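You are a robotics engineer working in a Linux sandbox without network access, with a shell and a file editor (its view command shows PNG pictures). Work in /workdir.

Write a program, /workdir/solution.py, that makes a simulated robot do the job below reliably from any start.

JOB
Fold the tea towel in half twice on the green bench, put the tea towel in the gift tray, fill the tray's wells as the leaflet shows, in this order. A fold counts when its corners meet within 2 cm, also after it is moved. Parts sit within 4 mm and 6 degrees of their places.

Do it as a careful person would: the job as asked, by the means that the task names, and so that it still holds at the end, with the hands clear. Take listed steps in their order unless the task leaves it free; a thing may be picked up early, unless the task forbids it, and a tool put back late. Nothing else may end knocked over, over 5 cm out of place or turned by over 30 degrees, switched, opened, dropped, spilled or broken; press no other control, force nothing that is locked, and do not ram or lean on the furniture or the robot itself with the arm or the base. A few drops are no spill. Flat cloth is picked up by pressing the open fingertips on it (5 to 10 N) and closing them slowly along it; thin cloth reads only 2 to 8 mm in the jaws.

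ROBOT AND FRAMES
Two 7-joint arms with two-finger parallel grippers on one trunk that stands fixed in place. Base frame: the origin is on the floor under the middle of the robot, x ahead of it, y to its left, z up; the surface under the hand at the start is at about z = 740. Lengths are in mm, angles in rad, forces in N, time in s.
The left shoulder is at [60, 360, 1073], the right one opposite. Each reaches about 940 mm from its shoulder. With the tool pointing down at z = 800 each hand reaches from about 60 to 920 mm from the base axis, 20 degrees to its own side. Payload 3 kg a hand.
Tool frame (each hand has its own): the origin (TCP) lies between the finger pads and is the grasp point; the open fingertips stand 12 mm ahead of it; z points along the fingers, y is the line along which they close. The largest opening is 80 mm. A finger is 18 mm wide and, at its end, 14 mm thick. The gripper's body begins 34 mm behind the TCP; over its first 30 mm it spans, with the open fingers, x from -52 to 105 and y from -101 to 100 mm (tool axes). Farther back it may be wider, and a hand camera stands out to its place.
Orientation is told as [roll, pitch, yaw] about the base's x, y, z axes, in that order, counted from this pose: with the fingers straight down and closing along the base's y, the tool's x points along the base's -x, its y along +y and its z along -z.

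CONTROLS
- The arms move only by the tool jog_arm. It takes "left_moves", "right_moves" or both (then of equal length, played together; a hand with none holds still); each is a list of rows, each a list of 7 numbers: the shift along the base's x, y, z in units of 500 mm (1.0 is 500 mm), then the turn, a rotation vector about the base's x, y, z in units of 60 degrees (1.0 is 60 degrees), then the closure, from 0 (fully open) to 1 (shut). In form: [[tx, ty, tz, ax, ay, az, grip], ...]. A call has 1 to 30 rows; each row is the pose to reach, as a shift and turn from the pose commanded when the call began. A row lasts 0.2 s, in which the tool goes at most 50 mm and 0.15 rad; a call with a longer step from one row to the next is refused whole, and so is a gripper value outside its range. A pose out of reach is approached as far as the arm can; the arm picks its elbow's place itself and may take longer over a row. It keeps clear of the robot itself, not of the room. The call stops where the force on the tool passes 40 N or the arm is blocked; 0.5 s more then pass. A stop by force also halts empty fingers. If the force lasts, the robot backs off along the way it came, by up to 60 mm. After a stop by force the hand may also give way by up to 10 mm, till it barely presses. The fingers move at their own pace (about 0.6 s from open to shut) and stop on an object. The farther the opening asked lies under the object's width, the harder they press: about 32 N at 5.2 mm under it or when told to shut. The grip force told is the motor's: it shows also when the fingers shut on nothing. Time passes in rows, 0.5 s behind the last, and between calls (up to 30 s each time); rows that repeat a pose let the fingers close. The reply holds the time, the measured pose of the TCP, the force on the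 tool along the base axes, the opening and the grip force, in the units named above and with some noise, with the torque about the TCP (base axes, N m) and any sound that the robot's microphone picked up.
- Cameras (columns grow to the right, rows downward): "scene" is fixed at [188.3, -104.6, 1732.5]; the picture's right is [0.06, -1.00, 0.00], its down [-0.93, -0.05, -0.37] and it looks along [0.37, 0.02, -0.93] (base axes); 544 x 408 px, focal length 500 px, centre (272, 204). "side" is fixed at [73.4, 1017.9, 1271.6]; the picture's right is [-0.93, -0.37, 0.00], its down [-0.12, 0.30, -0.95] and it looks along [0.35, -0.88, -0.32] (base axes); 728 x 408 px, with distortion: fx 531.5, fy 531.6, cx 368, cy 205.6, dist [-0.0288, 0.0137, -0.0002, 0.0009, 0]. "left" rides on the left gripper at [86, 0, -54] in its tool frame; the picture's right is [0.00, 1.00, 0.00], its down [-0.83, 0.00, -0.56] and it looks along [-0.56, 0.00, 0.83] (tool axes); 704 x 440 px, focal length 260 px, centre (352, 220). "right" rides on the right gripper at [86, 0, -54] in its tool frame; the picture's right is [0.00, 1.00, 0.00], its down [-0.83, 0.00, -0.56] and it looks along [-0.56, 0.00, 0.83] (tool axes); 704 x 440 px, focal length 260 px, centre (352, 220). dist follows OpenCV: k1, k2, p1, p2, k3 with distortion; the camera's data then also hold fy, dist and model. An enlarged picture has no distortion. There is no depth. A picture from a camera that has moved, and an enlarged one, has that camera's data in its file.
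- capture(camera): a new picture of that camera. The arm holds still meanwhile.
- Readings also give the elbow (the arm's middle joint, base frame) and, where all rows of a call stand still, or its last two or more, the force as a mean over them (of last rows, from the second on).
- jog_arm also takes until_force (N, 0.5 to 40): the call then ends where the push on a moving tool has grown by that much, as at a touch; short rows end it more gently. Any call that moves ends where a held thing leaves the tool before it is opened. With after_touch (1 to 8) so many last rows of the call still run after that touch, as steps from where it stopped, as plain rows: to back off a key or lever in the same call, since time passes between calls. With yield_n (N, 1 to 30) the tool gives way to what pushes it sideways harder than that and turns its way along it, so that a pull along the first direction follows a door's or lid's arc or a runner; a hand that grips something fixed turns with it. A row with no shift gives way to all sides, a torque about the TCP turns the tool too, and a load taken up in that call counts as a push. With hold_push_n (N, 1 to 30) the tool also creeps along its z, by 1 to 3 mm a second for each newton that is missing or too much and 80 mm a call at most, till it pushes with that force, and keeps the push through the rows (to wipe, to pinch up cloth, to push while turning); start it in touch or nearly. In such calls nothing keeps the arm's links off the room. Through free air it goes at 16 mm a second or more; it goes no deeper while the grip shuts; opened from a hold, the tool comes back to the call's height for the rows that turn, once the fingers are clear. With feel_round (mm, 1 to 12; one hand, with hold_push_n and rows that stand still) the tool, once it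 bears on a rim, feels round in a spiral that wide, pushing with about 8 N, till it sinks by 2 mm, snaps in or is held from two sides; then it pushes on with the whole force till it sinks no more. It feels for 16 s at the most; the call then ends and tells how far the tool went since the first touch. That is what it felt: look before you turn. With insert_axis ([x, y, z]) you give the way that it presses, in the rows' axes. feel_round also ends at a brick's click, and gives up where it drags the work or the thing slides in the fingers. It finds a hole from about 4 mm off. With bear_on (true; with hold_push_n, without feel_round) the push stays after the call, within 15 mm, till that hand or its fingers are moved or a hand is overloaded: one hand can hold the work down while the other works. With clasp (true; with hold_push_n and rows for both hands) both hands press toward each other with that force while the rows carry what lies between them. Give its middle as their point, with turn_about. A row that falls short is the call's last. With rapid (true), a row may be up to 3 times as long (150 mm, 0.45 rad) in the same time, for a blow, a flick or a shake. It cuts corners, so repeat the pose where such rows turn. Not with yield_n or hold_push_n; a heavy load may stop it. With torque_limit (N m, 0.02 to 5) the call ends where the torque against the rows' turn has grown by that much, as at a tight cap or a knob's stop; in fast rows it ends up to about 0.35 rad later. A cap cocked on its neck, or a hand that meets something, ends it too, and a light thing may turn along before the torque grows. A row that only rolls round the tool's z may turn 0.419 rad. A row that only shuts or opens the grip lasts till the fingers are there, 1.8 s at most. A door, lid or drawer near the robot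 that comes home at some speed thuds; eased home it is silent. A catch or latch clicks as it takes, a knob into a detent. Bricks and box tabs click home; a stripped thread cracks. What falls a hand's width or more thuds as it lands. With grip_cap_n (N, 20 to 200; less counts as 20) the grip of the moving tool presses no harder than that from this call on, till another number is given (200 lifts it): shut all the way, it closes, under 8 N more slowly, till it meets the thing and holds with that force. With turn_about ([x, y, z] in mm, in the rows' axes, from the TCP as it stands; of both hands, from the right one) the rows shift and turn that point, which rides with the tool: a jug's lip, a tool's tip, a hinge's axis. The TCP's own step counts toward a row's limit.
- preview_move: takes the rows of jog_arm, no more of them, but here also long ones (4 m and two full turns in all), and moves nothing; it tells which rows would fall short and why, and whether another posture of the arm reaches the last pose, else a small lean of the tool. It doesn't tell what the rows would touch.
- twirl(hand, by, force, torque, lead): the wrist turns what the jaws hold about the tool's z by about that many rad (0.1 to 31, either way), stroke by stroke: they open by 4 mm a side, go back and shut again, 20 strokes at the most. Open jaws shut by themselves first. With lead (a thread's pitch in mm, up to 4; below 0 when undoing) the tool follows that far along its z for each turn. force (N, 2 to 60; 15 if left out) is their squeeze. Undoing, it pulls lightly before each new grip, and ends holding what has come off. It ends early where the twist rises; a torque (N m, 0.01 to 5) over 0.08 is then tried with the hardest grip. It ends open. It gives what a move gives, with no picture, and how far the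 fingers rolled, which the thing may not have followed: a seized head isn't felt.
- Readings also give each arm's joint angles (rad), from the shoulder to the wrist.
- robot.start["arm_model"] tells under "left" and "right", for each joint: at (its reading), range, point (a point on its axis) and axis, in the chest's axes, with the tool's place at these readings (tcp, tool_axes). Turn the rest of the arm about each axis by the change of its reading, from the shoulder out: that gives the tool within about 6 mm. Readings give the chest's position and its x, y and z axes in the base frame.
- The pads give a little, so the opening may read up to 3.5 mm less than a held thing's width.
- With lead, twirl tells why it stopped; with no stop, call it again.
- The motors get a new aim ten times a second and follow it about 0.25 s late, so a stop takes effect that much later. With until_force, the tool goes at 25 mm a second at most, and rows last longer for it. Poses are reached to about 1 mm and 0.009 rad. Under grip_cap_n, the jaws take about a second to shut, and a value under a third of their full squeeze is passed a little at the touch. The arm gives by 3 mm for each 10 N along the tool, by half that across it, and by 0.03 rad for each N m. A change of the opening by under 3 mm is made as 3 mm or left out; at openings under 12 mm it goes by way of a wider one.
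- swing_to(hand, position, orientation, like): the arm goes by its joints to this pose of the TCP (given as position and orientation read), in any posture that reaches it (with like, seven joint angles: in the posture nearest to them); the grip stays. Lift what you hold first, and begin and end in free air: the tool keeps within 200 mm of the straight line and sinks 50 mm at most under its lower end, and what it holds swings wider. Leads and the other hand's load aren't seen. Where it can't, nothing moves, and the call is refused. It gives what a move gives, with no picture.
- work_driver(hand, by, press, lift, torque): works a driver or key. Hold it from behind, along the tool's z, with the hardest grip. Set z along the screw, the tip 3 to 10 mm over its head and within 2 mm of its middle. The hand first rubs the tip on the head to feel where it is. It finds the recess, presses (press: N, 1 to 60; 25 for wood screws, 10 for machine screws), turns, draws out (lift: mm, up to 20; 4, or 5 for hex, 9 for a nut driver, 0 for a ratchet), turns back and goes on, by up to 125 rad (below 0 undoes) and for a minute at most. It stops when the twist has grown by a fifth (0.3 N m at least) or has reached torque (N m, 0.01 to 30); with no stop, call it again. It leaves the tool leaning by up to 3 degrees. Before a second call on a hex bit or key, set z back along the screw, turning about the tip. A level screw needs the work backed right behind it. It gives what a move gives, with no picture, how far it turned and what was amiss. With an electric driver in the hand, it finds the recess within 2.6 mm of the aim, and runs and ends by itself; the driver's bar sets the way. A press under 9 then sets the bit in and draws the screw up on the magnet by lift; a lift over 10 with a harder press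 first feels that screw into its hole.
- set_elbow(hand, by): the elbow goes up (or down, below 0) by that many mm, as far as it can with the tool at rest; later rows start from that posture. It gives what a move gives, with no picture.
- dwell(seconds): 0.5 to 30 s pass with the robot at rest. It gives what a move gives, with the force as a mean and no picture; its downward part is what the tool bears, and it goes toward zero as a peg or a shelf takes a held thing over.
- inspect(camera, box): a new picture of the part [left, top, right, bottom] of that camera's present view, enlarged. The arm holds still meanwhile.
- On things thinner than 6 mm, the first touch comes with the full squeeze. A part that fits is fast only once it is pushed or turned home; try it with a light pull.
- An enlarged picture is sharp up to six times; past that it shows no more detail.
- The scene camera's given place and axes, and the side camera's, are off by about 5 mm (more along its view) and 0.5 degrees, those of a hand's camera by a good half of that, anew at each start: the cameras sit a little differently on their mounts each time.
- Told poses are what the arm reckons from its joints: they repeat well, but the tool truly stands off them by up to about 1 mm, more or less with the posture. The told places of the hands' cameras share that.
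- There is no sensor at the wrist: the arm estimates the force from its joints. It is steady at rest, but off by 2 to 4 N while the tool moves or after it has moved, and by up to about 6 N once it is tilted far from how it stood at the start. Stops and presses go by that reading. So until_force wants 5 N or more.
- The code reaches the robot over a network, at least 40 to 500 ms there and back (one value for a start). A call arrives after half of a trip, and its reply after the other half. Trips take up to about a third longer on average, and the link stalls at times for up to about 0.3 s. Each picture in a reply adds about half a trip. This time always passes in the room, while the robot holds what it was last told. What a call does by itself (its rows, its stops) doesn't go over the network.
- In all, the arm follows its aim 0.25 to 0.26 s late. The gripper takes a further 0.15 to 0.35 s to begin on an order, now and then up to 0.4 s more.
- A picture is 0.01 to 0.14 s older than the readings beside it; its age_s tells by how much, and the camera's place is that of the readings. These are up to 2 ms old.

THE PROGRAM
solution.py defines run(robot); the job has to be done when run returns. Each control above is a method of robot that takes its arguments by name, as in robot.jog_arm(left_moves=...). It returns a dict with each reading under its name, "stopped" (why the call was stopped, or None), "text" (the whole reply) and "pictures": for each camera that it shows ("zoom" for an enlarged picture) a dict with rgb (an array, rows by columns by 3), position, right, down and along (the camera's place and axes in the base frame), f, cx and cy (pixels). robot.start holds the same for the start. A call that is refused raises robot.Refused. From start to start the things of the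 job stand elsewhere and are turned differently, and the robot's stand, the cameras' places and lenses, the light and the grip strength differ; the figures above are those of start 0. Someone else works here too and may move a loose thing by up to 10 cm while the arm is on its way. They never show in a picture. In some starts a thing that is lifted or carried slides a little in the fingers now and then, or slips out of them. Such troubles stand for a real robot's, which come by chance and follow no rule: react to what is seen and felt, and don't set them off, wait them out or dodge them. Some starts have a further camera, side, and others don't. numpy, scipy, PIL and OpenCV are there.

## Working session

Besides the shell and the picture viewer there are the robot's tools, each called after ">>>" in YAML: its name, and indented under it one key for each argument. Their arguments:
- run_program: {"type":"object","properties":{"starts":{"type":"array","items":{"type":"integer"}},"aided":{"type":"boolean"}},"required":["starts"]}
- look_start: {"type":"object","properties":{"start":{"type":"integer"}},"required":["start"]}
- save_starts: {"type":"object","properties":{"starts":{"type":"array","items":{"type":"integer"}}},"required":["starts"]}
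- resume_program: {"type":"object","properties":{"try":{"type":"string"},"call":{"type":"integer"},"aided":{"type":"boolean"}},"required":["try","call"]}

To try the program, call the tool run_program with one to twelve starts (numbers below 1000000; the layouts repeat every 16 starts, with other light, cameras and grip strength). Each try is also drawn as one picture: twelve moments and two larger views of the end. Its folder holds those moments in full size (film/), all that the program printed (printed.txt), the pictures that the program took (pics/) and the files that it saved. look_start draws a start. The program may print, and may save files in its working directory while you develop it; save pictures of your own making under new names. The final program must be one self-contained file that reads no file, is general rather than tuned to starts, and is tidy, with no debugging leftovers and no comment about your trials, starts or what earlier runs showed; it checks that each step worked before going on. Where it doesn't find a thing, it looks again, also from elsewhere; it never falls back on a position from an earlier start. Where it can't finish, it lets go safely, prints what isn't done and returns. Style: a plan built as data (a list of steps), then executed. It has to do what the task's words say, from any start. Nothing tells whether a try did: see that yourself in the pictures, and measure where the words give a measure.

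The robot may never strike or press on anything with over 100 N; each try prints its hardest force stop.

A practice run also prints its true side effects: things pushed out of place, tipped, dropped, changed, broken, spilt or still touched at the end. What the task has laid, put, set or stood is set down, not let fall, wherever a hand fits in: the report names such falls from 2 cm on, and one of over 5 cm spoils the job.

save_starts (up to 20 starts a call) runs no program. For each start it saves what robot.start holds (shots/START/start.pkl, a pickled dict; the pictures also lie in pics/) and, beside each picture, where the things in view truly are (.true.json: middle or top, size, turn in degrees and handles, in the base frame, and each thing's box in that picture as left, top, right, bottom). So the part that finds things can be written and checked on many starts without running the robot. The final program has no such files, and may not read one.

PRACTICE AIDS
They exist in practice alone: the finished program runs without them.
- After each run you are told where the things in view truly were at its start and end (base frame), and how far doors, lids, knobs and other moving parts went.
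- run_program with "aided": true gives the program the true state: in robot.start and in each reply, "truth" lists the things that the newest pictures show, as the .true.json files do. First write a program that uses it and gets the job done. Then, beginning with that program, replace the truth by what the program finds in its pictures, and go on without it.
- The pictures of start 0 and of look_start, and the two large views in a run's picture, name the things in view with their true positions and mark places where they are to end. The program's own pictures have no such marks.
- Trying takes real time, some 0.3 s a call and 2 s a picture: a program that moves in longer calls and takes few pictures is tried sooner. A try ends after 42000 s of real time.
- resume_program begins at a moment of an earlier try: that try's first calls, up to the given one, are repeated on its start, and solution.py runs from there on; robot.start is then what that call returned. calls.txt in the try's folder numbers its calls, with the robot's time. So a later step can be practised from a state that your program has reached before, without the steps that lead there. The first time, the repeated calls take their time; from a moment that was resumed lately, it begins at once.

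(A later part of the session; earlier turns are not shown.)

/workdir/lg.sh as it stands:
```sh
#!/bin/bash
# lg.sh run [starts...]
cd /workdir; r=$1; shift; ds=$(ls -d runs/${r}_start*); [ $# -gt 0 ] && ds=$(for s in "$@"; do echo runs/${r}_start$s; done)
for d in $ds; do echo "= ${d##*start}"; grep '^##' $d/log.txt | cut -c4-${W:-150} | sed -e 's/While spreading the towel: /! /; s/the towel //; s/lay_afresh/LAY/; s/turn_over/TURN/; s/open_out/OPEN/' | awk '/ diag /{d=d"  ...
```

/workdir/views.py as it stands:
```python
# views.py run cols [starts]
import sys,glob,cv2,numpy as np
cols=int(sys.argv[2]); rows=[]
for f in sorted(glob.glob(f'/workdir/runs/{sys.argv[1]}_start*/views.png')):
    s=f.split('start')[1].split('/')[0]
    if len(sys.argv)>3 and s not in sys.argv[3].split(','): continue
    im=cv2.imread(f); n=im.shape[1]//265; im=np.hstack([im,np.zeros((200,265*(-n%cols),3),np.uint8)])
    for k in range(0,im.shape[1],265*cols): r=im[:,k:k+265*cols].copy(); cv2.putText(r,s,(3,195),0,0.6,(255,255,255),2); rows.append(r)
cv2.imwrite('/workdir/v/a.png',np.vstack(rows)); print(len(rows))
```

>>> run_program:
  starts: [32,33,34,35,36,37,39,41,42,44,46,47]
  aided: true

```text
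start 32: the program ran to its end; ended at 880 s after 333 calls; force stops 1, the hardest at 40 N; side effects: none; picture: runs/062_start32/film.png
truly, at the start (base frame, mm): tea towel middle [498.0, 166.0, 758.0], its own corners [[425.0, 120.0, 741.0], [477.0, 52.0, 741.0], [504.0, 241.0, 741.0], [437.0, 270.0, 742.0]], 26% lying open; green bench top [695.0, -50.0, 740.0], turned 90.0 degrees; gift tray top [500.0, -293.0, 744.0], turned 90.0 degrees; copper cup middle [760.0, -293.0, 770.0], turned -135.0 degrees; copper cup middle [707.0, -94.0, 770.0], turned 84.0 degrees; tea tin middle [729.0, -210.0, 775.0], turned -135.0 degrees; pocket flask middle [740.0, -417.0, 820.0], turned -178.0 degrees; gift tray middle [500.0, -330.0, 757.0], turned -90.0 degrees
truly, at the end (base frame, mm): tea towel middle [592.0, 235.0, 747.0], its own corners [[725.0, 461.0, 748.0], [488.0, 447.0, 741.0], [465.0, 6.0, 741.0], [693.0, 50.0, 746.0]], 75% lying open; green bench top [695.0, -50.0, 740.0], turned 90.0 degrees; gift tray top [500.0, -293.0, 744.0], turned 90.0 degrees; copper cup middle [760.0, -293.0, 770.0], turned -135.0 degrees; copper cup middle [523.0, -610.0, 770.0], turned 85.0 degrees; tea tin middle [663.0, -610.0, 775.0], turned -136.0 degrees; pocket flask middle [740.0, -417.0, 820.0], turned -178.0 degrees

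start 33: the program ran to its end; ended at 862 s after 342 calls; force stops 0; side effects: none; picture: runs/062_start33/film.png
truly, at the start (base frame, mm): tea towel middle [582.0, 227.0, 761.0], its own corners [[524.0, 174.0, 741.0], [620.0, 85.0, 760.0], [581.0, 300.0, 741.0], [516.0, 327.0, 741.0]], 23% lying open; green bench top [695.0, 50.0, 740.0], turned 90.0 degrees; gift tray top [500.0, -193.0, 744.0], turned 90.0 degrees; copper cup middle [716.0, -289.0, 770.0], turned -160.0 degrees; copper cup middle [691.0, -25.0, 770.0], turned 61.0 degrees; tea tin middle [722.0, -112.0, 775.0], turned 131.0 degrees; pocket flask middle [613.0, 61.0, 820.0], turned 61.0 degrees; gift tray middle [500.0, -230.0, 757.0], turned -90.0 degrees
truly, at the end (base frame, mm): tea towel middle [560.0, 402.0, 751.0], its own corners [[510.0, 256.0, 741.0], [552.0, 196.0, 741.0], [577.0, 564.0, 741.0], [485.0, 549.0, 758.0]], 33% lying open; green bench top [695.0, 50.0, 740.0], turned 90.0 degrees; gift tray top [500.0, -193.0, 744.0], turned 90.0 degrees; copper cup middle [716.0, -289.0, 770.0], turned -160.0 degrees; copper cup middle [403.0, -484.0, 770.0], turned 65.0 degrees; tea tin middle [503.0, -513.0, 775.0], turned 135.0 degrees; pocket flask middle [663.0, -514.0, 820.0], turned 61.0 degrees

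start 34: the program ran to its end; ended at 973 s after 351 calls; force stops 0; side effects: none; picture: runs/062_start34/film.png
truly, at the start (base frame, mm): tea towel middle [666.0, 248.0, 759.0], its own corners [[600.0, 189.0, 741.0], [662.0, 140.0, 741.0], [646.0, 372.0, 741.0], [665.0, 402.0, 741.0]], 25% lying open; green bench top [795.0, 50.0, 740.0], turned 90.0 degrees; gift tray top [600.0, -193.0, 744.0], turned 90.0 degrees; copper cup middle [806.0, -86.0, 770.0], turned -12.0 degrees; copper cup middle [777.0, 85.0, 770.0], turned -46.0 degrees; tea tin middle [791.0, -182.0, 775.0], turned -96.0 degrees; pocket flask middle [907.0, -266.0, 820.0], turned -160.0 degrees; gift tray middle [600.0, -230.0, 757.0], turned -90.0 degrees
truly, at the end (base frame, mm): tea towel middle [528.0, 197.0, 746.0], its own corners [[694.0, 298.0, 748.0], [479.0, 441.0, 751.0], [678.0, 108.0, 741.0], [468.0, -59.0, 770.0]], 52% lying open; green bench top [795.0, 50.0, 740.0], turned 90.0 degrees; gift tray top [600.0, -193.0, 744.0], turned 90.0 degrees; copper cup middle [595.0, -499.0, 770.0], turned 4.0 degrees; copper cup middle [737.0, -492.0, 770.0], turned -46.0 degrees; tea tin middle [791.0, -182.0, 775.0], turned -96.0 degrees; pocket flask middle [907.0, -266.0, 820.0], turned -160.0 degrees

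start 35: the program ran to its end; ended at 866 s after 290 calls; force stops 1, the hardest at 49 N; side effects: none; picture: runs/062_start35/film.png
truly, at the start (base frame, mm): tea towel middle [570.0, 185.0, 756.0], its own corners [[531.0, 103.0, 741.0], [623.0, 82.0, 741.0], [521.0, 299.0, 741.0], [490.0, 235.0, 743.0]], 27% lying open; green bench top [795.0, 0.0, 740.0], turned 90.0 degrees; gift tray top [600.0, -243.0, 744.0], turned 90.0 degrees; copper cup middle [926.0, -311.0, 770.0], turned -48.0 degrees; copper cup middle [694.0, -3.0, 770.0], turned 41.0 degrees; tea tin middle [827.0, -456.0, 775.0], turned 28.0 degrees; pocket flask middle [841.0, -196.0, 820.0], turned 140.0 degrees
truly, at the end (base frame, mm): tea towel middle [577.0, 170.0, 743.0], its own corners [[451.0, -53.0, 741.0], [737.0, -39.0, 749.0], [713.0, 404.0, 753.0], [506.0, 371.0, 741.0]], 85% lying open; green bench top [795.0, 0.0, 740.0], turned 90.0 degrees; gift tray top [600.0, -243.0, 744.0], turned 90.0 degrees; copper cup middle [926.0, -311.0, 770.0], turned -48.0 degrees; copper cup middle [719.0, -567.0, 770.0], turned 37.0 degrees; tea tin middle [827.0, -456.0, 775.0], turned 28.0 degrees; pocket flask middle [841.0, -196.0, 820.0], turned 140.0 degrees

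start 36: the program ran to its end; ended at 876 s after 305 calls; force stops 0; side effects: none; picture: runs/062_start36/film.png
truly, at the start (base frame, mm): tea towel middle [423.0, 206.0, 757.0], its own corners [[384.0, 122.0, 741.0], [470.0, 91.0, 741.0], [375.0, 312.0, 741.0], [327.0, 231.0, 748.0]], 29% lying open; green bench top [595.0, 50.0, 740.0], turned 90.0 degrees; gift tray top [400.0, -193.0, 744.0], turned 90.0 degrees; copper cup middle [655.0, -164.0, 770.0], turned 138.0 degrees; copper cup middle [638.0, 12.0, 770.0], turned -98.0 degrees; tea tin middle [488.0, -8.0, 775.0], turned 15.0 degrees; pocket flask middle [665.0, -290.0, 820.0], turned -115.0 degrees; gift tray middle [400.0, -230.0, 757.0], turned -90.0 degrees; gift leaflet middle [842.0, -63.0, 873.0], turned -93.0 degrees; large mug box middle [890.0, -390.0, 840.0], turned -88.0 degrees
truly, at the end (base frame, mm): tea towel middle [473.0, 396.0, 744.0], its own corners [[412.0, 630.0, 741.0], [445.0, 576.0, 768.0], [484.0, 152.0, 741.0], [333.0, 204.0, 746.0]], 60% lying open; green bench top [595.0, 50.0, 740.0], turned 90.0 degrees; gift tray top [400.0, -193.0, 744.0], turned 90.0 degrees; copper cup middle [655.0, -164.0, 770.0], turned 138.0 degrees; copper cup middle [419.0, -503.0, 770.0], turned -102.0 degrees; tea tin middle [559.0, -502.0, 775.0], turned 11.0 degrees; pocket flask middle [665.0, -290.0, 820.0], turned -115.0 degrees

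start 37: the program ran to its end; ended at 863 s after 317 calls; force stops 0; side effects: none; picture: runs/062_start37/film.png
truly, at the start (base frame, mm): tea towel middle [630.0, 260.0, 760.0], its own corners [[572.0, 206.0, 741.0], [625.0, 151.0, 745.0], [634.0, 377.0, 741.0], [561.0, 389.0, 741.0]], 26% lying open; green bench top [745.0, 0.0, 740.0], turned 90.0 degrees; gift tray top [550.0, -243.0, 744.0], turned 90.0 degrees; copper cup middle [668.0, 50.0, 770.0], turned -118.0 degrees; copper cup middle [748.0, -81.0, 770.0], turned 30.0 degrees; tea tin middle [806.0, 41.0, 775.0], turned -99.0 degrees; pocket flask middle [802.0, -286.0, 820.0], turned 8.0 degrees; gift tray middle [550.0, -280.0, 757.0], turned -90.0 degrees
truly, at the end (base frame, mm): tea towel middle [536.0, 240.0, 742.0], its own corners [[705.0, 22.0, 741.0], [393.0, 8.0, 746.0], [360.0, 454.0, 740.0], [680.0, 475.0, 741.0]], 97% lying open; green bench top [745.0, 0.0, 740.0], turned 90.0 degrees; gift tray top [550.0, -243.0, 744.0], turned 90.0 degrees; copper cup middle [573.0, -556.0, 770.0], turned -108.0 degrees; copper cup middle [451.0, -537.0, 770.0], turned 26.0 degrees; tea tin middle [710.0, -568.0, 775.0], turned -119.0 degrees; pocket flask middle [802.0, -286.0, 820.0], turned 8.0 degrees

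start 39: the program ran to its end; ended at 882 s after 331 calls; force stops 0; side effects: none; picture: runs/062_start39/film.png
truly, at the start (base frame, mm): tea towel middle [551.0, 345.0, 758.0], its own corners [[474.0, 295.0, 741.0], [547.0, 245.0, 741.0], [571.0, 463.0, 741.0], [491.0, 441.0, 748.0]], 27% lying open; green bench top [645.0, 100.0, 740.0], turned 90.0 degrees; gift tray top [450.0, -143.0, 744.0], turned 90.0 degrees; copper cup middle [656.0, -18.0, 770.0], turned 32.0 degrees; copper cup middle [499.0, 68.0, 770.0], turned -149.0 degrees; tea tin middle [680.0, -127.0, 775.0], turned 78.0 degrees; pocket flask middle [647.0, -230.0, 820.0], turned -120.0 degrees; gift tray middle [450.0, -180.0, 757.0], turned -90.0 degrees; gift leaflet middle [871.0, 72.0, 873.0], turned -81.0 degrees
truly, at the end (base frame, mm): tea towel middle [528.0, 362.0, 743.0], its own corners [[675.0, 139.0, 750.0], [414.0, 161.0, 741.0], [375.0, 595.0, 748.0], [633.0, 573.0, 741.0]], 82% lying open; green bench top [645.0, 100.0, 740.0], turned 90.0 degrees; gift tray top [450.0, -143.0, 744.0], turned 90.0 degrees; copper cup middle [715.0, -432.0, 770.0], turned 46.0 degrees; copper cup middle [455.0, -461.0, 770.0], turned -147.0 degrees; tea tin middle [680.0, -127.0, 775.0], turned 78.0 degrees; pocket flask middle [613.0, -462.0, 820.0], turned -117.0 degrees

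start 41: the program ran to its end; ended at 870 s after 339 calls; force stops 0; side effects: none; picture: runs/062_start41/film.png
truly, at the start (base frame, mm): tea towel middle [618.0, 42.0, 757.0], its own corners [[529.0, 1.0, 741.0], [578.0, -72.0, 741.0], [660.0, 151.0, 741.0], [642.0, 190.0, 741.0]], 26% lying open; green bench top [795.0, -100.0, 740.0], turned 90.0 degrees; gift tray top [600.0, -343.0, 744.0], turned 90.0 degrees; copper cup middle [803.0, -202.0, 770.0], turned -45.0 degrees; copper cup middle [733.0, -113.0, 770.0], turned -43.0 degrees; tea tin middle [883.0, -505.0, 775.0], turned 59.0 degrees; pocket flask middle [805.0, -439.0, 820.0], turned 115.0 degrees; gift tray middle [600.0, -380.0, 757.0], turned -90.0 degrees
truly, at the end (base frame, mm): tea towel middle [588.0, 163.0, 744.0], its own corners [[447.0, 372.0, 768.0], [744.0, 379.0, 745.0], [727.0, -74.0, 749.0], [444.0, -5.0, 764.0]], 86% lying open; green bench top [795.0, -100.0, 740.0], turned 90.0 degrees; gift tray top [600.0, -343.0, 744.0], turned 90.0 degrees; copper cup middle [554.0, -662.0, 770.0], turned -46.0 degrees; copper cup middle [695.0, -633.0, 770.0], turned -44.0 degrees; tea tin middle [883.0, -505.0, 775.0], turned 59.0 degrees; pocket flask middle [835.0, -374.0, 764.0], turned 154.0 degrees

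start 42: the program ran to its end; ended at 856 s after 303 calls; force stops 0; side effects: none; picture: runs/062_start42/film.png
truly, at the start (base frame, mm): tea towel middle [442.0, 311.0, 760.0], its own corners [[369.0, 252.0, 741.0], [430.0, 189.0, 743.0], [471.0, 426.0, 741.0], [377.0, 399.0, 741.0]], 25% lying open; green bench top [645.0, 100.0, 740.0], turned 90.0 degrees; gift tray top [450.0, -143.0, 744.0], turned 90.0 degrees; copper cup middle [710.0, -24.0, 770.0], turned 68.0 degrees; copper cup middle [703.0, -132.0, 770.0], turned 119.0 degrees; tea tin middle [498.0, 54.0, 775.0], turned 158.0 degrees; pocket flask middle [541.0, 152.0, 820.0], turned -77.0 degrees; gift leaflet middle [871.0, 0.0, 873.0], turned -91.0 degrees; gift tray middle [450.0, -180.0, 757.0], turned -90.0 degrees; large mug box middle [940.0, -340.0, 840.0], turned -88.0 degrees
truly, at the end (base frame, mm): tea towel middle [466.0, 358.0, 744.0], its own corners [[598.0, 245.0, 747.0], [323.0, 183.0, 755.0], [314.0, 580.0, 759.0], [617.0, 572.0, 744.0]], 82% lying open; green bench top [645.0, 100.0, 740.0], turned 90.0 degrees; gift tray top [450.0, -143.0, 744.0], turned 90.0 degrees; copper cup middle [711.0, -437.0, 770.0], turned 51.0 degrees; copper cup middle [703.0, -132.0, 770.0], turned 119.0 degrees; tea tin middle [450.0, -466.0, 775.0], turned 160.0 degrees; pocket flask middle [610.0, -466.0, 820.0], turned -75.0 degrees

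start 44: the program ran to its end; ended at 926 s after 374 calls; force stops 1, the hardest at 47 N; side effects: none; picture: runs/062_start44/film.png
truly, at the start (base frame, mm): tea towel middle [414.0, 227.0, 755.0], its own corners [[376.0, 155.0, 741.0], [448.0, 114.0, 745.0], [373.0, 339.0, 741.0], [305.0, 349.0, 741.0]], 30% lying open; green bench top [645.0, 0.0, 740.0], turned 90.0 degrees; gift tray top [450.0, -243.0, 744.0], turned 90.0 degrees; copper cup middle [716.0, -53.0, 770.0], turned -96.0 degrees; copper cup middle [708.0, -138.0, 770.0], turned 49.0 degrees; tea tin middle [730.0, -265.0, 775.0], turned 8.0 degrees; pocket flask middle [619.0, -82.0, 820.0], turned 153.0 degrees; gift tray middle [450.0, -280.0, 757.0], turned -90.0 degrees; gift leaflet middle [900.0, -50.0, 873.0], turned -90.0 degrees; large mug box middle [940.0, -440.0, 840.0], turned -88.0 degrees
truly, at the end (base frame, mm): tea towel middle [532.0, 310.0, 745.0], its own corners [[370.0, 86.0, 742.0], [668.0, 98.0, 741.0], [640.0, 536.0, 741.0], [425.0, 509.0, 741.0]], 78% lying open; green bench top [645.0, 0.0, 740.0], turned 90.0 degrees; gift tray top [450.0, -243.0, 744.0], turned 90.0 degrees; copper cup middle [452.0, -565.0, 770.0], turned -115.0 degrees; copper cup middle [638.0, -108.0, 764.0], turned 8.0 degrees; tea tin middle [730.0, -265.0, 775.0], turned 8.0 degrees; pocket flask middle [611.0, -566.0, 820.0], turned 156.0 degrees

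start 46: the program ran to its end; ended at 862 s after 326 calls; force stops 0; side effects: none; picture: runs/062_start46/film.png
truly, at the start (base frame, mm): tea towel middle [537.0, 359.0, 759.0], its own corners [[463.0, 283.0, 741.0], [571.0, 268.0, 741.0], [516.0, 459.0, 744.0], [419.0, 412.0, 741.0]], 31% lying open; green bench top [745.0, 100.0, 740.0], turned 90.0 degrees; gift tray top [550.0, -143.0, 744.0], turned 90.0 degrees; copper cup middle [615.0, 73.0, 770.0], turned -106.0 degrees; copper cup middle [794.0, 39.0, 770.0], turned -26.0 degrees; tea tin middle [756.0, -54.0, 775.0], turned 26.0 degrees; pocket flask middle [774.0, -317.0, 820.0], turned 109.0 degrees; gift tray middle [550.0, -180.0, 757.0], turned -90.0 degrees
truly, at the end (base frame, mm): tea towel middle [607.0, 264.0, 743.0], its own corners [[617.0, 35.0, 744.0], [518.0, 38.0, 741.0], [543.0, 488.0, 741.0], [624.0, 467.0, 742.0]], 62% lying open; green bench top [745.0, 100.0, 740.0], turned 90.0 degrees; gift tray top [550.0, -143.0, 744.0], turned 90.0 degrees; copper cup middle [452.0, -436.0, 770.0], turned -105.0 degrees; copper cup middle [652.0, -439.0, 770.0], turned -41.0 degrees; tea tin middle [550.0, -466.0, 775.0], turned 25.0 degrees; pocket flask middle [710.0, -466.0, 820.0], turned 105.0 degrees

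start 47: the program ran to its end; ended at 856 s after 331 calls; force stops 0; side effects: none; picture: runs/062_start47/film.png
truly, at the start (base frame, mm): tea towel middle [606.0, 340.0, 758.0], its own corners [[534.0, 269.0, 741.0], [620.0, 225.0, 742.0], [624.0, 463.0, 741.0], [576.0, 510.0, 741.0]], 26% lying open; green bench top [695.0, 100.0, 740.0], turned 90.0 degrees; gift tray top [500.0, -143.0, 744.0], turned 90.0 degrees; copper cup middle [704.0, -74.0, 770.0], turned -81.0 degrees; copper cup middle [662.0, 34.0, 770.0], turned -51.0 degrees; tea tin middle [755.0, -294.0, 775.0], turned 1.0 degrees; pocket flask middle [725.0, -218.0, 820.0], turned -85.0 degrees; gift tray middle [500.0, -180.0, 757.0], turned -90.0 degrees
truly, at the end (base frame, mm): tea towel middle [505.0, 311.0, 743.0], its own corners [[349.0, 82.0, 751.0], [651.0, 123.0, 741.0], [645.0, 550.0, 747.0], [352.0, 484.0, 749.0]], 89% lying open; green bench top [695.0, 100.0, 740.0], turned 90.0 degrees; gift tray top [500.0, -143.0, 744.0], turned 90.0 degrees; copper cup middle [498.0, -469.0, 770.0], turned -79.0 degrees; copper cup middle [664.0, -38.0, 764.0], turned 20.0 degrees; tea tin middle [755.0, -294.0, 775.0], turned 1.0 degrees; pocket flask middle [659.0, -469.0, 820.0], turned -82.0 degrees
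```

```bash
cd /workdir && W=130 ./lg.sh 062 32 33 34 35 36 37
```

```text
= 32
#44  lower tea tin 0.0
#67  lower copper cup -0.4
#84 swing right [ 0.9  0.3  0.1  1.6 -0.   1.3  1. ]
#85 start 250x244 a28 k[37,74,62,32] N300 F259 R234 L247 z[0,1,0,0] 
#167 swing left [-0.1 -0.4 -0.6  2.4 -0.3  1.1 -0.5] p[6.4,3.2] d403 p[3.1,3.4] d446 p[3.3,3.5] d488 p[3.9,3.5]
#168 OPEN 445x297 a79 k[34,10,26,23] N35 F34 R77 L81 z[0,0,0,1] 
#181 LAY 459x320 a91 k[38,9,3,13] N31 F8 R10 L62 z[0,1,0,5]  p[2.4,2.8]
#191 TURN 476x232 a67 k[29,13,26,13] N4 F27 R179 L224 z[12,3,0,1]  p[2.4,8.2]
#199 ! is not between the fingers.
#204 LAY 467x227 a65 k[21,17,35,12] N25 F30 R185 L224 z[10,6,0,1] 
#217 LAY 457x325 a101 k[1,7,11,3] N8 F10 R3 L17 z[12,5,5,21]  p[2.6,2.3]
#227 TURN 462x222 a66 k[14,2,13,4] N20 F6 R219 L214 z[1,0,14,9]  p[2.4,2.4]
#240 LAY 474x333 a95 k[34,9,3,23] N40 F3 R2 L23 z[0,0,0,0]  p[3.9,2.8]
#245 ! is not between the fingers.
#250 TURN 470x332 a92 k[48,9,0,20] N41 F-0 R-1 L41 z[-1,0,0,0] 
#255 ! is not between the fingers.
#260 TURN 474x332 a96 k[13,10,0,21] N37 F1 R-1 L27 z[-1,0,0,0] 
#261 ! the left hand stayed 18 mm short: None.
#266 TURN 474x330 a96 k[12,9,0,22] N37 F1 R-1 L27 z[-1,0,0,0] 
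#268 swing right [ 0.  -0.6  0.1  2.6  0.   1.1  0. ]
#293 swing right [ 0.  -0.6  0.1  2.6  0.   1.1  0.1] p[3.6,3.6] d469
#333 OPEN 460x287 a77 k[37,2,27,33] N8 F38 R88 L83 z[0,0,5,7]  p[2.8,3.3] d510 p[2.9,6.9]
#333 enough
= 33
#44  lower pocket flask -0.3
#66  lower tea tin -0.1
#89  lower copper cup -0.9
#106 swing right [ 0.9  0.4  0.1  1.4 -0.   1.3  1.1]
#107 start 275x199 a26 k[34,36,57,14] N297 F228 R190 L250 z[0,0,13,0] 
#140 swing left [-0.1 -0.4 -0.6  2.4 -0.3  1.1 -0.5] p[1.9,10.6] d510 p[3.0,10.3]
#141 OPEN 453x320 a88 k[21,1,3,7] N2 F11 R1 L29 z[0,0,0,12] 
#154 LAY 457x324 a95 k[11,6,2,22] N8 F-2 R19 L6 z[6,4,0,6]  p[2.3,3.0]
#159 ! is not between the fingers.
#164 TURN 454x325 a95 k[5,2,3,39] N6 F-0 R36 L-1 z[1,4,0,5] 
#169 ! is not between the fingers.
#174 TURN 453x323 a95 k[7,2,2,36] N4 F2 R35 L2 z[1,0,0,6] 
#179 ! is not between the fingers.
#184 TURN 458x321 a96 k[16,2,3,23] N1 F3 R22 L15 z[1,1,0,7] 
#189 ! is not between the fingers.
#194 OPEN 460x320 a96 k[16,3,2,21] N1 F2 R22 L15 z[1,1,0,7] 
#199 ! is not between the fingers.
#204 OPEN 458x322 a96 k[17,3,2,23] N1 F2 R22 L15 z[1,1,0,7] 
#209 ! is not between the fingers.
#214 OPEN 458x321 a96 k[15,2,3,22] N1 F2 R22 L15 z[1,1,0,7] 
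#219 ! is not between the fingers.
#224 OPEN 460x321 a96 k[16,3,2,22] N1 F2 R22 L15 z[1,1,0,7] 
#229 ! is not between the fingers.
#234 OPEN 459x320 a96 k[15,3,2,22] N1 F2 R22 L15 z[1,1,0,7] 
#239 ! is not between the fingers.
#244 OPEN 459x321 a96 k[15,3,2,22] N1 F2 R22 L15 z[1,1,0,7] 
#277 swing left [-0.1 -0.4 -0.6  2.4 -0.3  1.1 -0.5] p[1.9,2.7] d510 p[4.2,2.7]
#278 OPEN 432x313 a81 k[10,6,51,23] N47 F16 R125 L26 z[0,0,0,0] 
#286 ! is not between the fingers.
#291 LAY 440x316 a82 k[22,5,55,8] N58 F18 R102 L9 z[0,0,0,0] 
#303 LAY 405x319 a76 k[42,5,13,20] N86 F103 R56 L29 z[0,0,0,0]  p[3.8,3.4]
#308 ! is not between the fingers.
#313 TURN 404x322 a78 k[40,5,13,17] N90 F97 R51 L19 z[0,0,0,0] 
#323 TURN 442x206 a57 k[24,14,22,26] N59 F77 R243 L261 z[6,8,17,2]  p[2.3,4.2]
#337 ! the right hand stayed 36 mm short: None.
#342 OPEN 449x151 a36 k[32,61,35,23] N156 F81 R247 L227 z[0,17,0,0] 
#342 enough
= 34
#45  lower copper cup 15.5
#68  lower copper cup -0.8
#85 swing right [ 0.8  0.3  0.1  1.6 -0.   1.3  0.8]
#86 start 303x174 a26 k[47,46,27,65] N261 F188 R241 L284 z[0,0,0,0] 
#145 swing left [-0.1 -0.4 -0.6  2.4 -0.3  1.1 -0.5] p[6.2,2.9] d398 p[3.4,1.8] d494 p[2.6,1.6]
#146 OPEN 442x303 a78 k[46,9,21,43] N18 F44 R81 L91 z[17,2,0,0] 
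#152 ! has slipped out of the right hand. p[9.9,10.1]
#162 LAY 356x202 a36 k[17,90,47,55] N243 F196 R155 L215 z[20,0,0,0] 
#176 Could not spread the towel: row 1 steps farther than a row can; nothing moved.
#183 swing right [ 0.1 -0.6 -0.   2.6 -0.   1.1  0.1]
#185 OPEN 243x220 a27 k[16,36,92,10] N390 F379 R189 L212 z[6,27,17,0] 
#251 swing left [-0.1 -0.4 -0.6  2.4 -0.3  1.1 -0.5] p[1.8,4.7] d456 p[2.3,3.1] d510 p[2.6,4.9]
#252 OPEN 444x320 a84 k[57,3,36,46] N50 F20 R108 L52 z[7,0,20,0] 
#264 LAY 472x267 a73 k[31,31,4,44] N61 F21 R82 L113 z[17,0,22,2]  p[2.3,3.9]
#274 TURN 471x190 a53 k[29,6,47,39] N400 F373 R-103 L-103 z[14,4,12,0]  p[2.3,6.2]
#350 swing right [ 0.7  0.3  0.1  1.6 -0.   1.2  0.8] p[3.6,4.7] d428 p[4.4,6.8] d342 p[2.9,3.1] d459
#351 OPEN 516x243 a53 k[13,122,12,150] N-50 F259 R52 L62 z[29,10,0,7] 
#351 enough
= 35
#44  lower copper cup -0.3
#61 start 254x231 a30 k[50,32,23,60] N379 F356 R117 L124 z[2,0,0,0] 
#121 swing left [ 0.1 -0.5 -0.8  2.4 -0.4  1.1 -0.5] p[6.8,4.1] d351 p[3.1,3.4] d510 p[2.7,3.4]
#122 OPEN 433x278 a72 k[24,9,38,43] N44 F19 R192 L97 z[0,0,10,8] 
#134 swing right [-1.3 -1.3  1.2  1.6  1.3  1.9  0.1] p[7.8,3.4]
#135 LAY 447x303 a81 k[26,13,9,29] N32 F3 R59 L89 z[-16,0,5,5] 
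#140 ! is not between the fingers.
#145 swing right [-1.3 -1.3  1.2  1.6  1.3  1.9  0.1]
#146 TURN 449x303 a81 k[26,12,9,27] N32 F4 R58 L96 z[-16,0,5,7] 
#151 ! is not between the fingers.
#156 swing right [-1.3 -1.3  1.2  1.6  1.3  1.9  0.1]
#157 TURN 453x304 a80 k[47,1,9,23] N33 F7 R54 L103 z[-16,0,5,14] 
#162 ! is not between the fingers.
#167 swing right [-1.3 -1.3  1.2  1.6  1.3  1.9  0.1]
#168 TURN 452x303 a82 k[48,1,9,22] N33 F3 R53 L106 z[-16,0,5,11] 
#170 swing right [-0.5 -0.7  0.6  2.6  0.4  1.2 -0.2]
#203 swing right [-1.3 -1.3  1.2  1.6  1.3  1.9  0.1] p[4.4,2.7] d481 p[2.7,2.7]
#204 OPEN 429x304 a77 k[56,5,49,23] N66 F27 R143 L105 z[0,0,1,9] 
#211 ! is not between the fingers.
#216 swing left [ 0.1 -0.5 -0.8  2.4 -0.4  1.1 -0.5]
#217 swing right [-1.3 -1.3  1.2  1.6  1.3  1.9  0.1]
#218 LAY 422x302 a80 k[36,4,8,15] N69 F26 R59 L75 z[0,0,2,12] 
#230 swing right [-1.3 -1.3  1.2  1.6  1.3  1.9  0.1] p[2.0,3.1]
#231 LAY 464x309 a83 k[56,6,12,33] N8 F4 R60 L119 z[0,0,5,5] 
#241 swing right [-1.3 -1.3  1.2  1.6  1.3  1.9  0.1] p[2.4,3.7]
#242 TURN 483x236 a64 k[20,35,55,38] N48 F6 R147 L248 z[19,1,0,2] 
#254 swing right [-1.3 -1.3  1.2  1.6  1.3  1.9  0.2] p[3.4,2.7]
#255 LAY 467x326 a101 k[4,16,17,7] N4 F7 R8 L3 z[0,0,0,7] 
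#260 ! is not between the fingers.
#265 swing right [-1.3 -1.3  1.2  1.6  1.3  1.9  0.1]
#266 TURN 463x331 a100 k[5,9,22,8] N8 F5 R14 L-2 z[0,0,3,8] 
#276 swing right [-1.3 -1.3  1.2  1.6  1.3  1.9  0.1] p[7.1,2.7]
#277 TURN 466x225 a67 k[26,1,19,2] N15 F6 R213 L227 z[0,0,2,1] 
#289 swing right [-1.3 -1.3  1.2  1.6  1.3  1.9  0.1] p[2.4,2.7]
#290 LAY 465x310 a89 k[45,4,11,11] N22 F6 R34 L110 z[0,0,8,12] 
#290 enough
= 36
#44  lower tea tin 0.1
#67  lower copper cup -1.1
#84 start 307x203 a31 k[63,53,23,62] N356 F359 R120 L130 z[7,0,0,0] 
#143 ! the right hand stayed 47 mm short: None. p[4.0,3.6] d403 p[5.8,3.2] d428
#148 swing right [ 0.7  0.6  0.7  1.2 -0.4  1.4  1.4]
#149 OPEN 468x143 a33 k[54,5,73,7] N109 F29 R210 L231 z[6,18,0,0] 
#175 swing right [ 0.1 -0.6  0.   2.6  0.   1.1  0.1] p[6.8,6.5] d408
#182 ! the right hand stayed 174 mm short: None.
#189 Could not spread the towel: is nowhere to be seen.
#191 swing left [-0.1 -0.4 -0.6  2.4 -0.3  1.1 -0.5]
#194 OPEN 511x251 a57 k[161,22,86,65] N154 F329 R84 L-94 z[6,0,9,0] 
#234 OPEN 455x307 a89 k[33,10,18,3] N2 F13 R32 L91 z[2,0,6,0]  p[2.5,3.2] d510 p[2.5,3.2]
#247 LAY 462x324 a99 k[5,42,8,2] N7 F31 R-3 L43 z[6,11,6,0]  p[3.2,2.5]
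#257 swing left [-0.  -0.4 -0.7  2.4 -0.3  1.1 -0.5] p[2.5,3.2]
#258 TURN 464x253 a78 k[31,8,7,5] N18 F1 R160 L175 z[2,26,8,9] 
#271 LAY 465x312 a90 k[28,20,2,12] N38 F-5 R8 L56 z[0,0,0,2]  p[2.9,3.2]
#276 ! is not between the fingers.
#281 TURN 465x314 a90 k[37,18,2,11] N34 F-3 R5 L63 z[0,0,0,2] 
#291 swing left [-0.  -0.4 -0.6  2.4 -0.3  1.1 -0.5] p[3.2,3.2]
#292 TURN 486x240 a64 k[33,51,27,19] N0 F19 R155 L258 z[4,0,0,24] 
#300 ! is not between the fingers.
#305 LAY 481x232 a63 k[57,14,46,10] N17 F24 R160 L257 z[5,0,0,27] 
#305 enough
= 37
#43  lower tea tin 0.2
#67  lower copper cup 15.4
#90  lower copper cup -0.5
#107 swing right [0.9 0.3 0.  1.5 0.  1.3 0.9]
#108 start 273x209 a28 k[36,56,25,70] N267 F224 R244 L246 z[0,0,4,0] 
#122 ! the left hand stayed 299 mm short: stopped in row 4 (right hand): the held thing left the  p[3.0,6.5]
#133 OPEN 314x186 a31 k[6,64,46,28] N320 F361 R144 L62 z[0,0,1,0] 
#186 swing right [ 0.  -0.6  0.   2.6  0.   1.1  0.1] p[4.9,3.0] d381 p[1.9,3.8] d465
#225 OPEN 456x299 a75 k[73,2,6,40] N4 F28 R79 L135 z[0,0,20,0]  p[2.3,3.0] d510 p[2.7,4.2]
#238 LAY 454x324 a97 k[16,32,3,8] N9 F12 R1 L69 z[2,0,2,0]  p[2.3,2.7]
#243 ! is not between the fingers.
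#248 TURN 455x321 a96 k[16,25,6,10] N-2 F12 R8 L70 z[0,0,1,0] 
#253 ! is not between the fingers.
#258 TURN 454x320 a96 k[9,27,6,12] N1 F10 R14 L64 z[0,0,1,0] 
#268 TURN 461x252 a78 k[6,3,11,8] N-2 F-2 R159 L161 z[5,0,8,3]  p[2.3,2.7]
#280 LAY 462x326 a101 k[5,11,9,8] N3 F-2 R2 L3 z[5,0,0,0]  p[2.7,2.3]
#285 ! is not between the fingers.
#290 TURN 459x328 a101 k[5,12,12,7] N8 F-1 R-1 L1 z[5,0,0,0] 
#295 ! is not between the fingers.
#300 TURN 461x357 a105 k[13,21,4,9] N12 F-3 R-4 L0 z[5,-1,0,0] 
#301 ! the left hand stayed 23 mm short: None.
#306 TURN 460x355 a105 k[13,20,3,8] N12 F-3 R-4 L0 z[5,-1,0,0] 
#312 ! is not between the fingers.
#317 OPEN 464x346 a104 k[9,17,30,10] N3 F-4 R8 L-1 z[5,-1,0,0] 
#317 enough
```

```bash
cd /workdir && W=110 ./lg.sh 062 39 41 42 44 46 47 | grep -v swing | sed 's/is not between the fingers/EMPTY/'; python views.py 062 7 32,33,37
```

```text
= 39
#43  lower pocket flask -0.5
#66  lower copper cup -0.6
#88  lower copper cup -0.3
#105 start 299x188 a30 k[34,42,15,62] N303 F231 R232 L237 z[0,7,0,0] 
#169 OPEN 473x315 a88 k[24,2,32,38] N-1 F17 R66 L28 z[2,0,0,10]  p[2.7,8.7] d384 p[2.7,2.7] d501 p[2.9,4.6]
#182 LAY 462x326 a99 k[18,4,3,15] N12 F4 R8 L-1 z[11,1,1,2]  p[11.2,3.0]
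#192 TURN 467x248 a74 k[9,1,23,12] N-3 F2 R193 L159 z[0,7,10,2]  p[2.5,4.9]
#205 LAY 463x326 a102 k[4,12,6,3] N-0 F-4 R-1 L5 z[7,3,3,1]  p[3.2,2.3]
#215 TURN 474x252 a78 k[18,6,12,12] N-4 F3 R178 L154 z[5,0,2,11]  p[2.5,2.7]
#228 LAY 462x328 a103 k[4,4,6,12] N-0 F5 R-0 L-1 z[3,3,2,4]  p[2.5,2.7]
#238 TURN 465x254 a78 k[8,3,39,6] N33 F-2 R196 L159 z[0,7,5,2]  p[2.5,2.5]
#251 LAY 462x328 a94 k[3,14,65,5] N5 F-3 R113 L4 z[0,7,6,0]  p[3.2,2.7]
#261 TURN 490x253 a68 k[32,19,19,63] N-4 F-4 R267 L146 z[5,0,2,8]  p[2.9,2.5]
#273 LAY 462x329 a99 k[7,4,3,17] N6 F8 R24 L-3 z[13,6,22,3]  p[2.7,2.9]
#283 TURN 470x249 a74 k[9,2,30,15] N14 F1 R206 L161 z[0,9,4,7]  p[2.5,2.5]
#296 LAY 426x210 a33 k[14,158,9,80] N267 F312 R-150 L149 z[8,0,0,14]  p[2.9,2.9]
#331 OPEN 463x308 a88 k[12,23,40,3] N14 F14 R58 L61 z[0,7,9,0]  p[3.0,3.6] d510 p[4.0,3.6]
#331 enough
= 41
#42 Could not stand the parts clear of the folding place: the right hand stayed 170 mm short: stopped i
#76 survey only ['tea tin', 'copper cup', 'copper cup']
#85  lower copper cup -0.6
#113 survey only ['tea tin', 'copper cup', 'copper cup']
#122  lower copper cup -0.7
#150 survey only ['tea tin', 'copper cup', 'copper cup']
#154 start 299x189 a29 k[40,54,22,61] N362 F407 R82 L100 z[0,0,0,0] 
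#216 OPEN 441x315 a82 k[65,6,7,5] N16 F15 R11 L99 z[0,0,0,10]  p[6.3,2.9] d396 p[11.4,3.2] d510 p[3.1,3.2]
#228 LAY 458x309 a84 k[28,21,3,23] N19 F12 R18 L58 z[7,18,0,0]  p[4.1,2.6]
#238 TURN 475x232 a68 k[33,27,20,7] N-7 F61 R188 L206 z[0,0,14,1]  p[2.4,2.6]
#250 LAY 459x327 a99 k[12,13,8,5] N22 F-1 R-1 L23 z[0,27,1,8]  p[3.1,2.7]
#255 ! EMPTY.
#260 TURN 465x354 a102 k[42,11,7,11] N26 F-0 R-5 L20 z[0,27,1,8] 
#265 ! EMPTY.
#270 TURN 468x348 a103 k[23,12,8,13] N18 F4 R-3 L26 z[0,26,1,8] 
#275 ! EMPTY.
#280 TURN 488x346 a107 k[11,21,8,20] N6 F2 R-4 L22 z[0,13,1,8] 
#315 OPEN 455x313 a87 k[13,19,55,24] N38 F5 R82 L39 z[11,3,6,5] 
#322 ! EMPTY.
#327 LAY 466x313 a91 k[7,17,41,5] N26 F6 R49 L14 z[17,13,9,3] 
#339 LAY 467x312 a89 k[11,12,53,11] N73 F-3 R29 L23 z[23,27,8,4]  p[2.7,3.7]
#339 enough
= 42
#44  lower pocket flask 0.3
#67  lower tea tin 0.1
#90  lower copper cup -0.6
#107 start 288x187 a27 k[46,46,30,64] N303 F209 R232 L222 z[0,0,2,0] 
#145 ! EMPTY. p[6.2,2.3] d406
#150 OPEN 532x231 a62 k[52,95,86,59] N328 F-91 R157 L63 z[0,0,0,3] 
#185 ! the right hand stayed 37 mm short: None.
#193 OPEN 469x137 a34 k[63,26,13,33] N386 F369 R10 L-2 z[0,4,0,2] 
#257 OPEN 447x305 a84 k[26,2,30,9] N43 F26 R97 L25 z[0,0,0,9] 
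#270 LAY 448x318 a89 k[16,21,4,30] N11 F46 R30 L69 z[0,1,1,0]  p[2.0,2.0]
#275 ! EMPTY.
#280 TURN 448x311 a89 k[6,23,4,30] N9 F49 R36 L64 z[0,0,0,0] 
#290 TURN 451x240 a69 k[11,18,22,19] N18 F12 R200 L179 z[15,0,1,2]  p[2.7,9.0]
#303 LAY 432x314 a86 k[2,20,13,24] N53 F122 R38 L17 z[14,18,6,3]  p[2.7,2.7]
#303 enough
= 44
#42 Could not stand the parts clear of the folding place: the right hand stayed 457 mm short: stopped i
#70  lower pocket flask 0.1
#93  lower copper cup 0.3
#114 Could not stand the parts clear of the folding place: the right hand stayed 426 mm short: stopped
#116  lower copper cup -4.4
#139 start 285x209 a32 k[46,31,27,48] N381 F367 R83 L113 z[0,0,4,0] 
#230 OPEN 494x272 a46 k[122,10,145,13] N254 F-43 R74 L3 z[5,0,12,0] 
#271 OPEN 468x313 a88 k[40,5,24,31] N18 F9 R44 L49 z[6,0,0,4]  p[2.9,3.3] d502 p[2.4,10.3]
#284 LAY 463x320 a97 k[21,3,2,15] N18 F1 R9 L20 z[9,0,0,5]  p[2.2,3.3]
#288 ! has slipped out of the left hand. p[29.7,31.9]
#299 TURN 360x181 a30 k[21,64,100,10] N176 F233 R231 L219 z[0,0,0,1] 
#333 OPEN 521x178 a36 k[23,104,42,106] N220 F19 R31 L144 z[13,16,5,0]  p[4.2,2.4] d489 p[4.2,2.4]
#374 OPEN 453x310 a82 k[58,2,2,4] N23 F11 R22 L103 z[1,0,0,0]  p[2.9,2.9] d510 p[3.1,3.3]
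#374 enough
= 46
#43  lower pocket flask -0.4
#65  lower tea tin -0.6
#85 Could not stand the parts clear of the folding place: the copper cup EMPTY.
#114  lower copper cup -1.3
#138  lower copper cup -0.9
#156 start 283x252 a34 k[18,58,78,32] N314 F251 R211 L212 z[0,0,0,3] 
#216 OPEN 446x312 a84 k[35,2,13,31] N17 F13 R59 L57 z[0,7,0,19] 
#228 LAY 464x322 a95 k[3,6,4,44] N3 F7 R47 L7 z[1,15,0,7]  p[2.9,2.5]
#238 TURN 472x252 a76 k[14,5,15,20] N-6 F1 R193 L157 z[0,1,2,12]  p[2.5,4.7]
#250 LAY 462x327 a101 k[1,10,13,10] N7 F-2 R3 L1 z[6,2,0,2]  p[2.9,3.2]
#260 TURN 463x259 a79 k[12,6,9,5] N-5 F1 R159 L155 z[0,1,3,4]  p[2.5,2.5]
#272 LAY 463x327 a101 k[4,2,12,8] N9 F-1 R-2 L-1 z[8,4,2,7]  p[10.1,2.5]
#282 TURN 469x228 a66 k[25,8,27,10] N1 F5 R240 L220 z[0,3,10,8]  p[5.4,3.6]
#294 LAY 464x320 a86 k[9,47,38,12] N12 F17 R57 L60 z[2,0,0,10]  p[2.5,2.5]
#304 TURN 481x216 a62 k[30,11,32,19] N13 F1 R259 L233 z[1,0,2,1]  p[3.2,2.5]
#316 LAY 466x329 a99 k[47,8,9,8] N40 F-6 R10 L67 z[4,3,10,8]  p[2.9,3.2]
#326 TURN 467x217 a66 k[19,3,9,8] N-1 F18 R221 L236 z[0,0,3,1]  p[2.5,2.5]
#326 enough
= 47
#43  lower pocket flask -0.2
#64 Could not stand the parts clear of the folding place: the right hand stayed 485 mm short: stopped 
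#92  lower copper cup -1.0
#109 start 331x168 a29 k[38,55,20,65] N205 F212 R223 L253 z[0,0,1,0] 
#164 ! EMPTY. p[5.0,2.9] d392 p[2.2,3.6] d466
#171 OPEN 518x269 a57 k[5,153,25,146] N-57 F321 R9 L9 z[18,0,0,9] 
#237 OPEN 435x316 a83 k[22,14,46,14] N44 F13 R76 L38 z[20,0,0,1] 
#250 LAY 448x317 a88 k[35,36,19,8] N89 F19 R31 L56 z[20,0,0,0]  p[4.1,4.3]
#260 TURN 452x249 a71 k[39,27,8,9] N10 F84 R161 L204 z[10,16,22,10]  p[6.2,2.9]
#273 LAY 457x324 a99 k[19,5,5,14] N11 F9 R4 L16 z[11,14,0,4]  p[2.6,2.9]
#283 TURN 460x247 a73 k[7,1,24,8] N9 F6 R201 L151 z[18,6,15,16]  p[2.4,2.4]
#296 LAY 459x325 a96 k[2,13,40,10] N10 F1 R41 L7 z[13,6,0,0]  p[3.1,3.4]
#307 TURN 479x247 a74 k[21,8,28,27] N-0 F22 R200 L161 z[12,14,17,8] 
#314 ! EMPTY.
#319 LAY 471x242 a72 k[26,13,10,33] N13 F24 R202 L166 z[16,12,18,9] 
#331 LAY 462x324 a92 k[44,5,4,25] N48 F23 R15 L20 z[10,8,0,6]  p[2.4,2.9]
#331 enough
7
```

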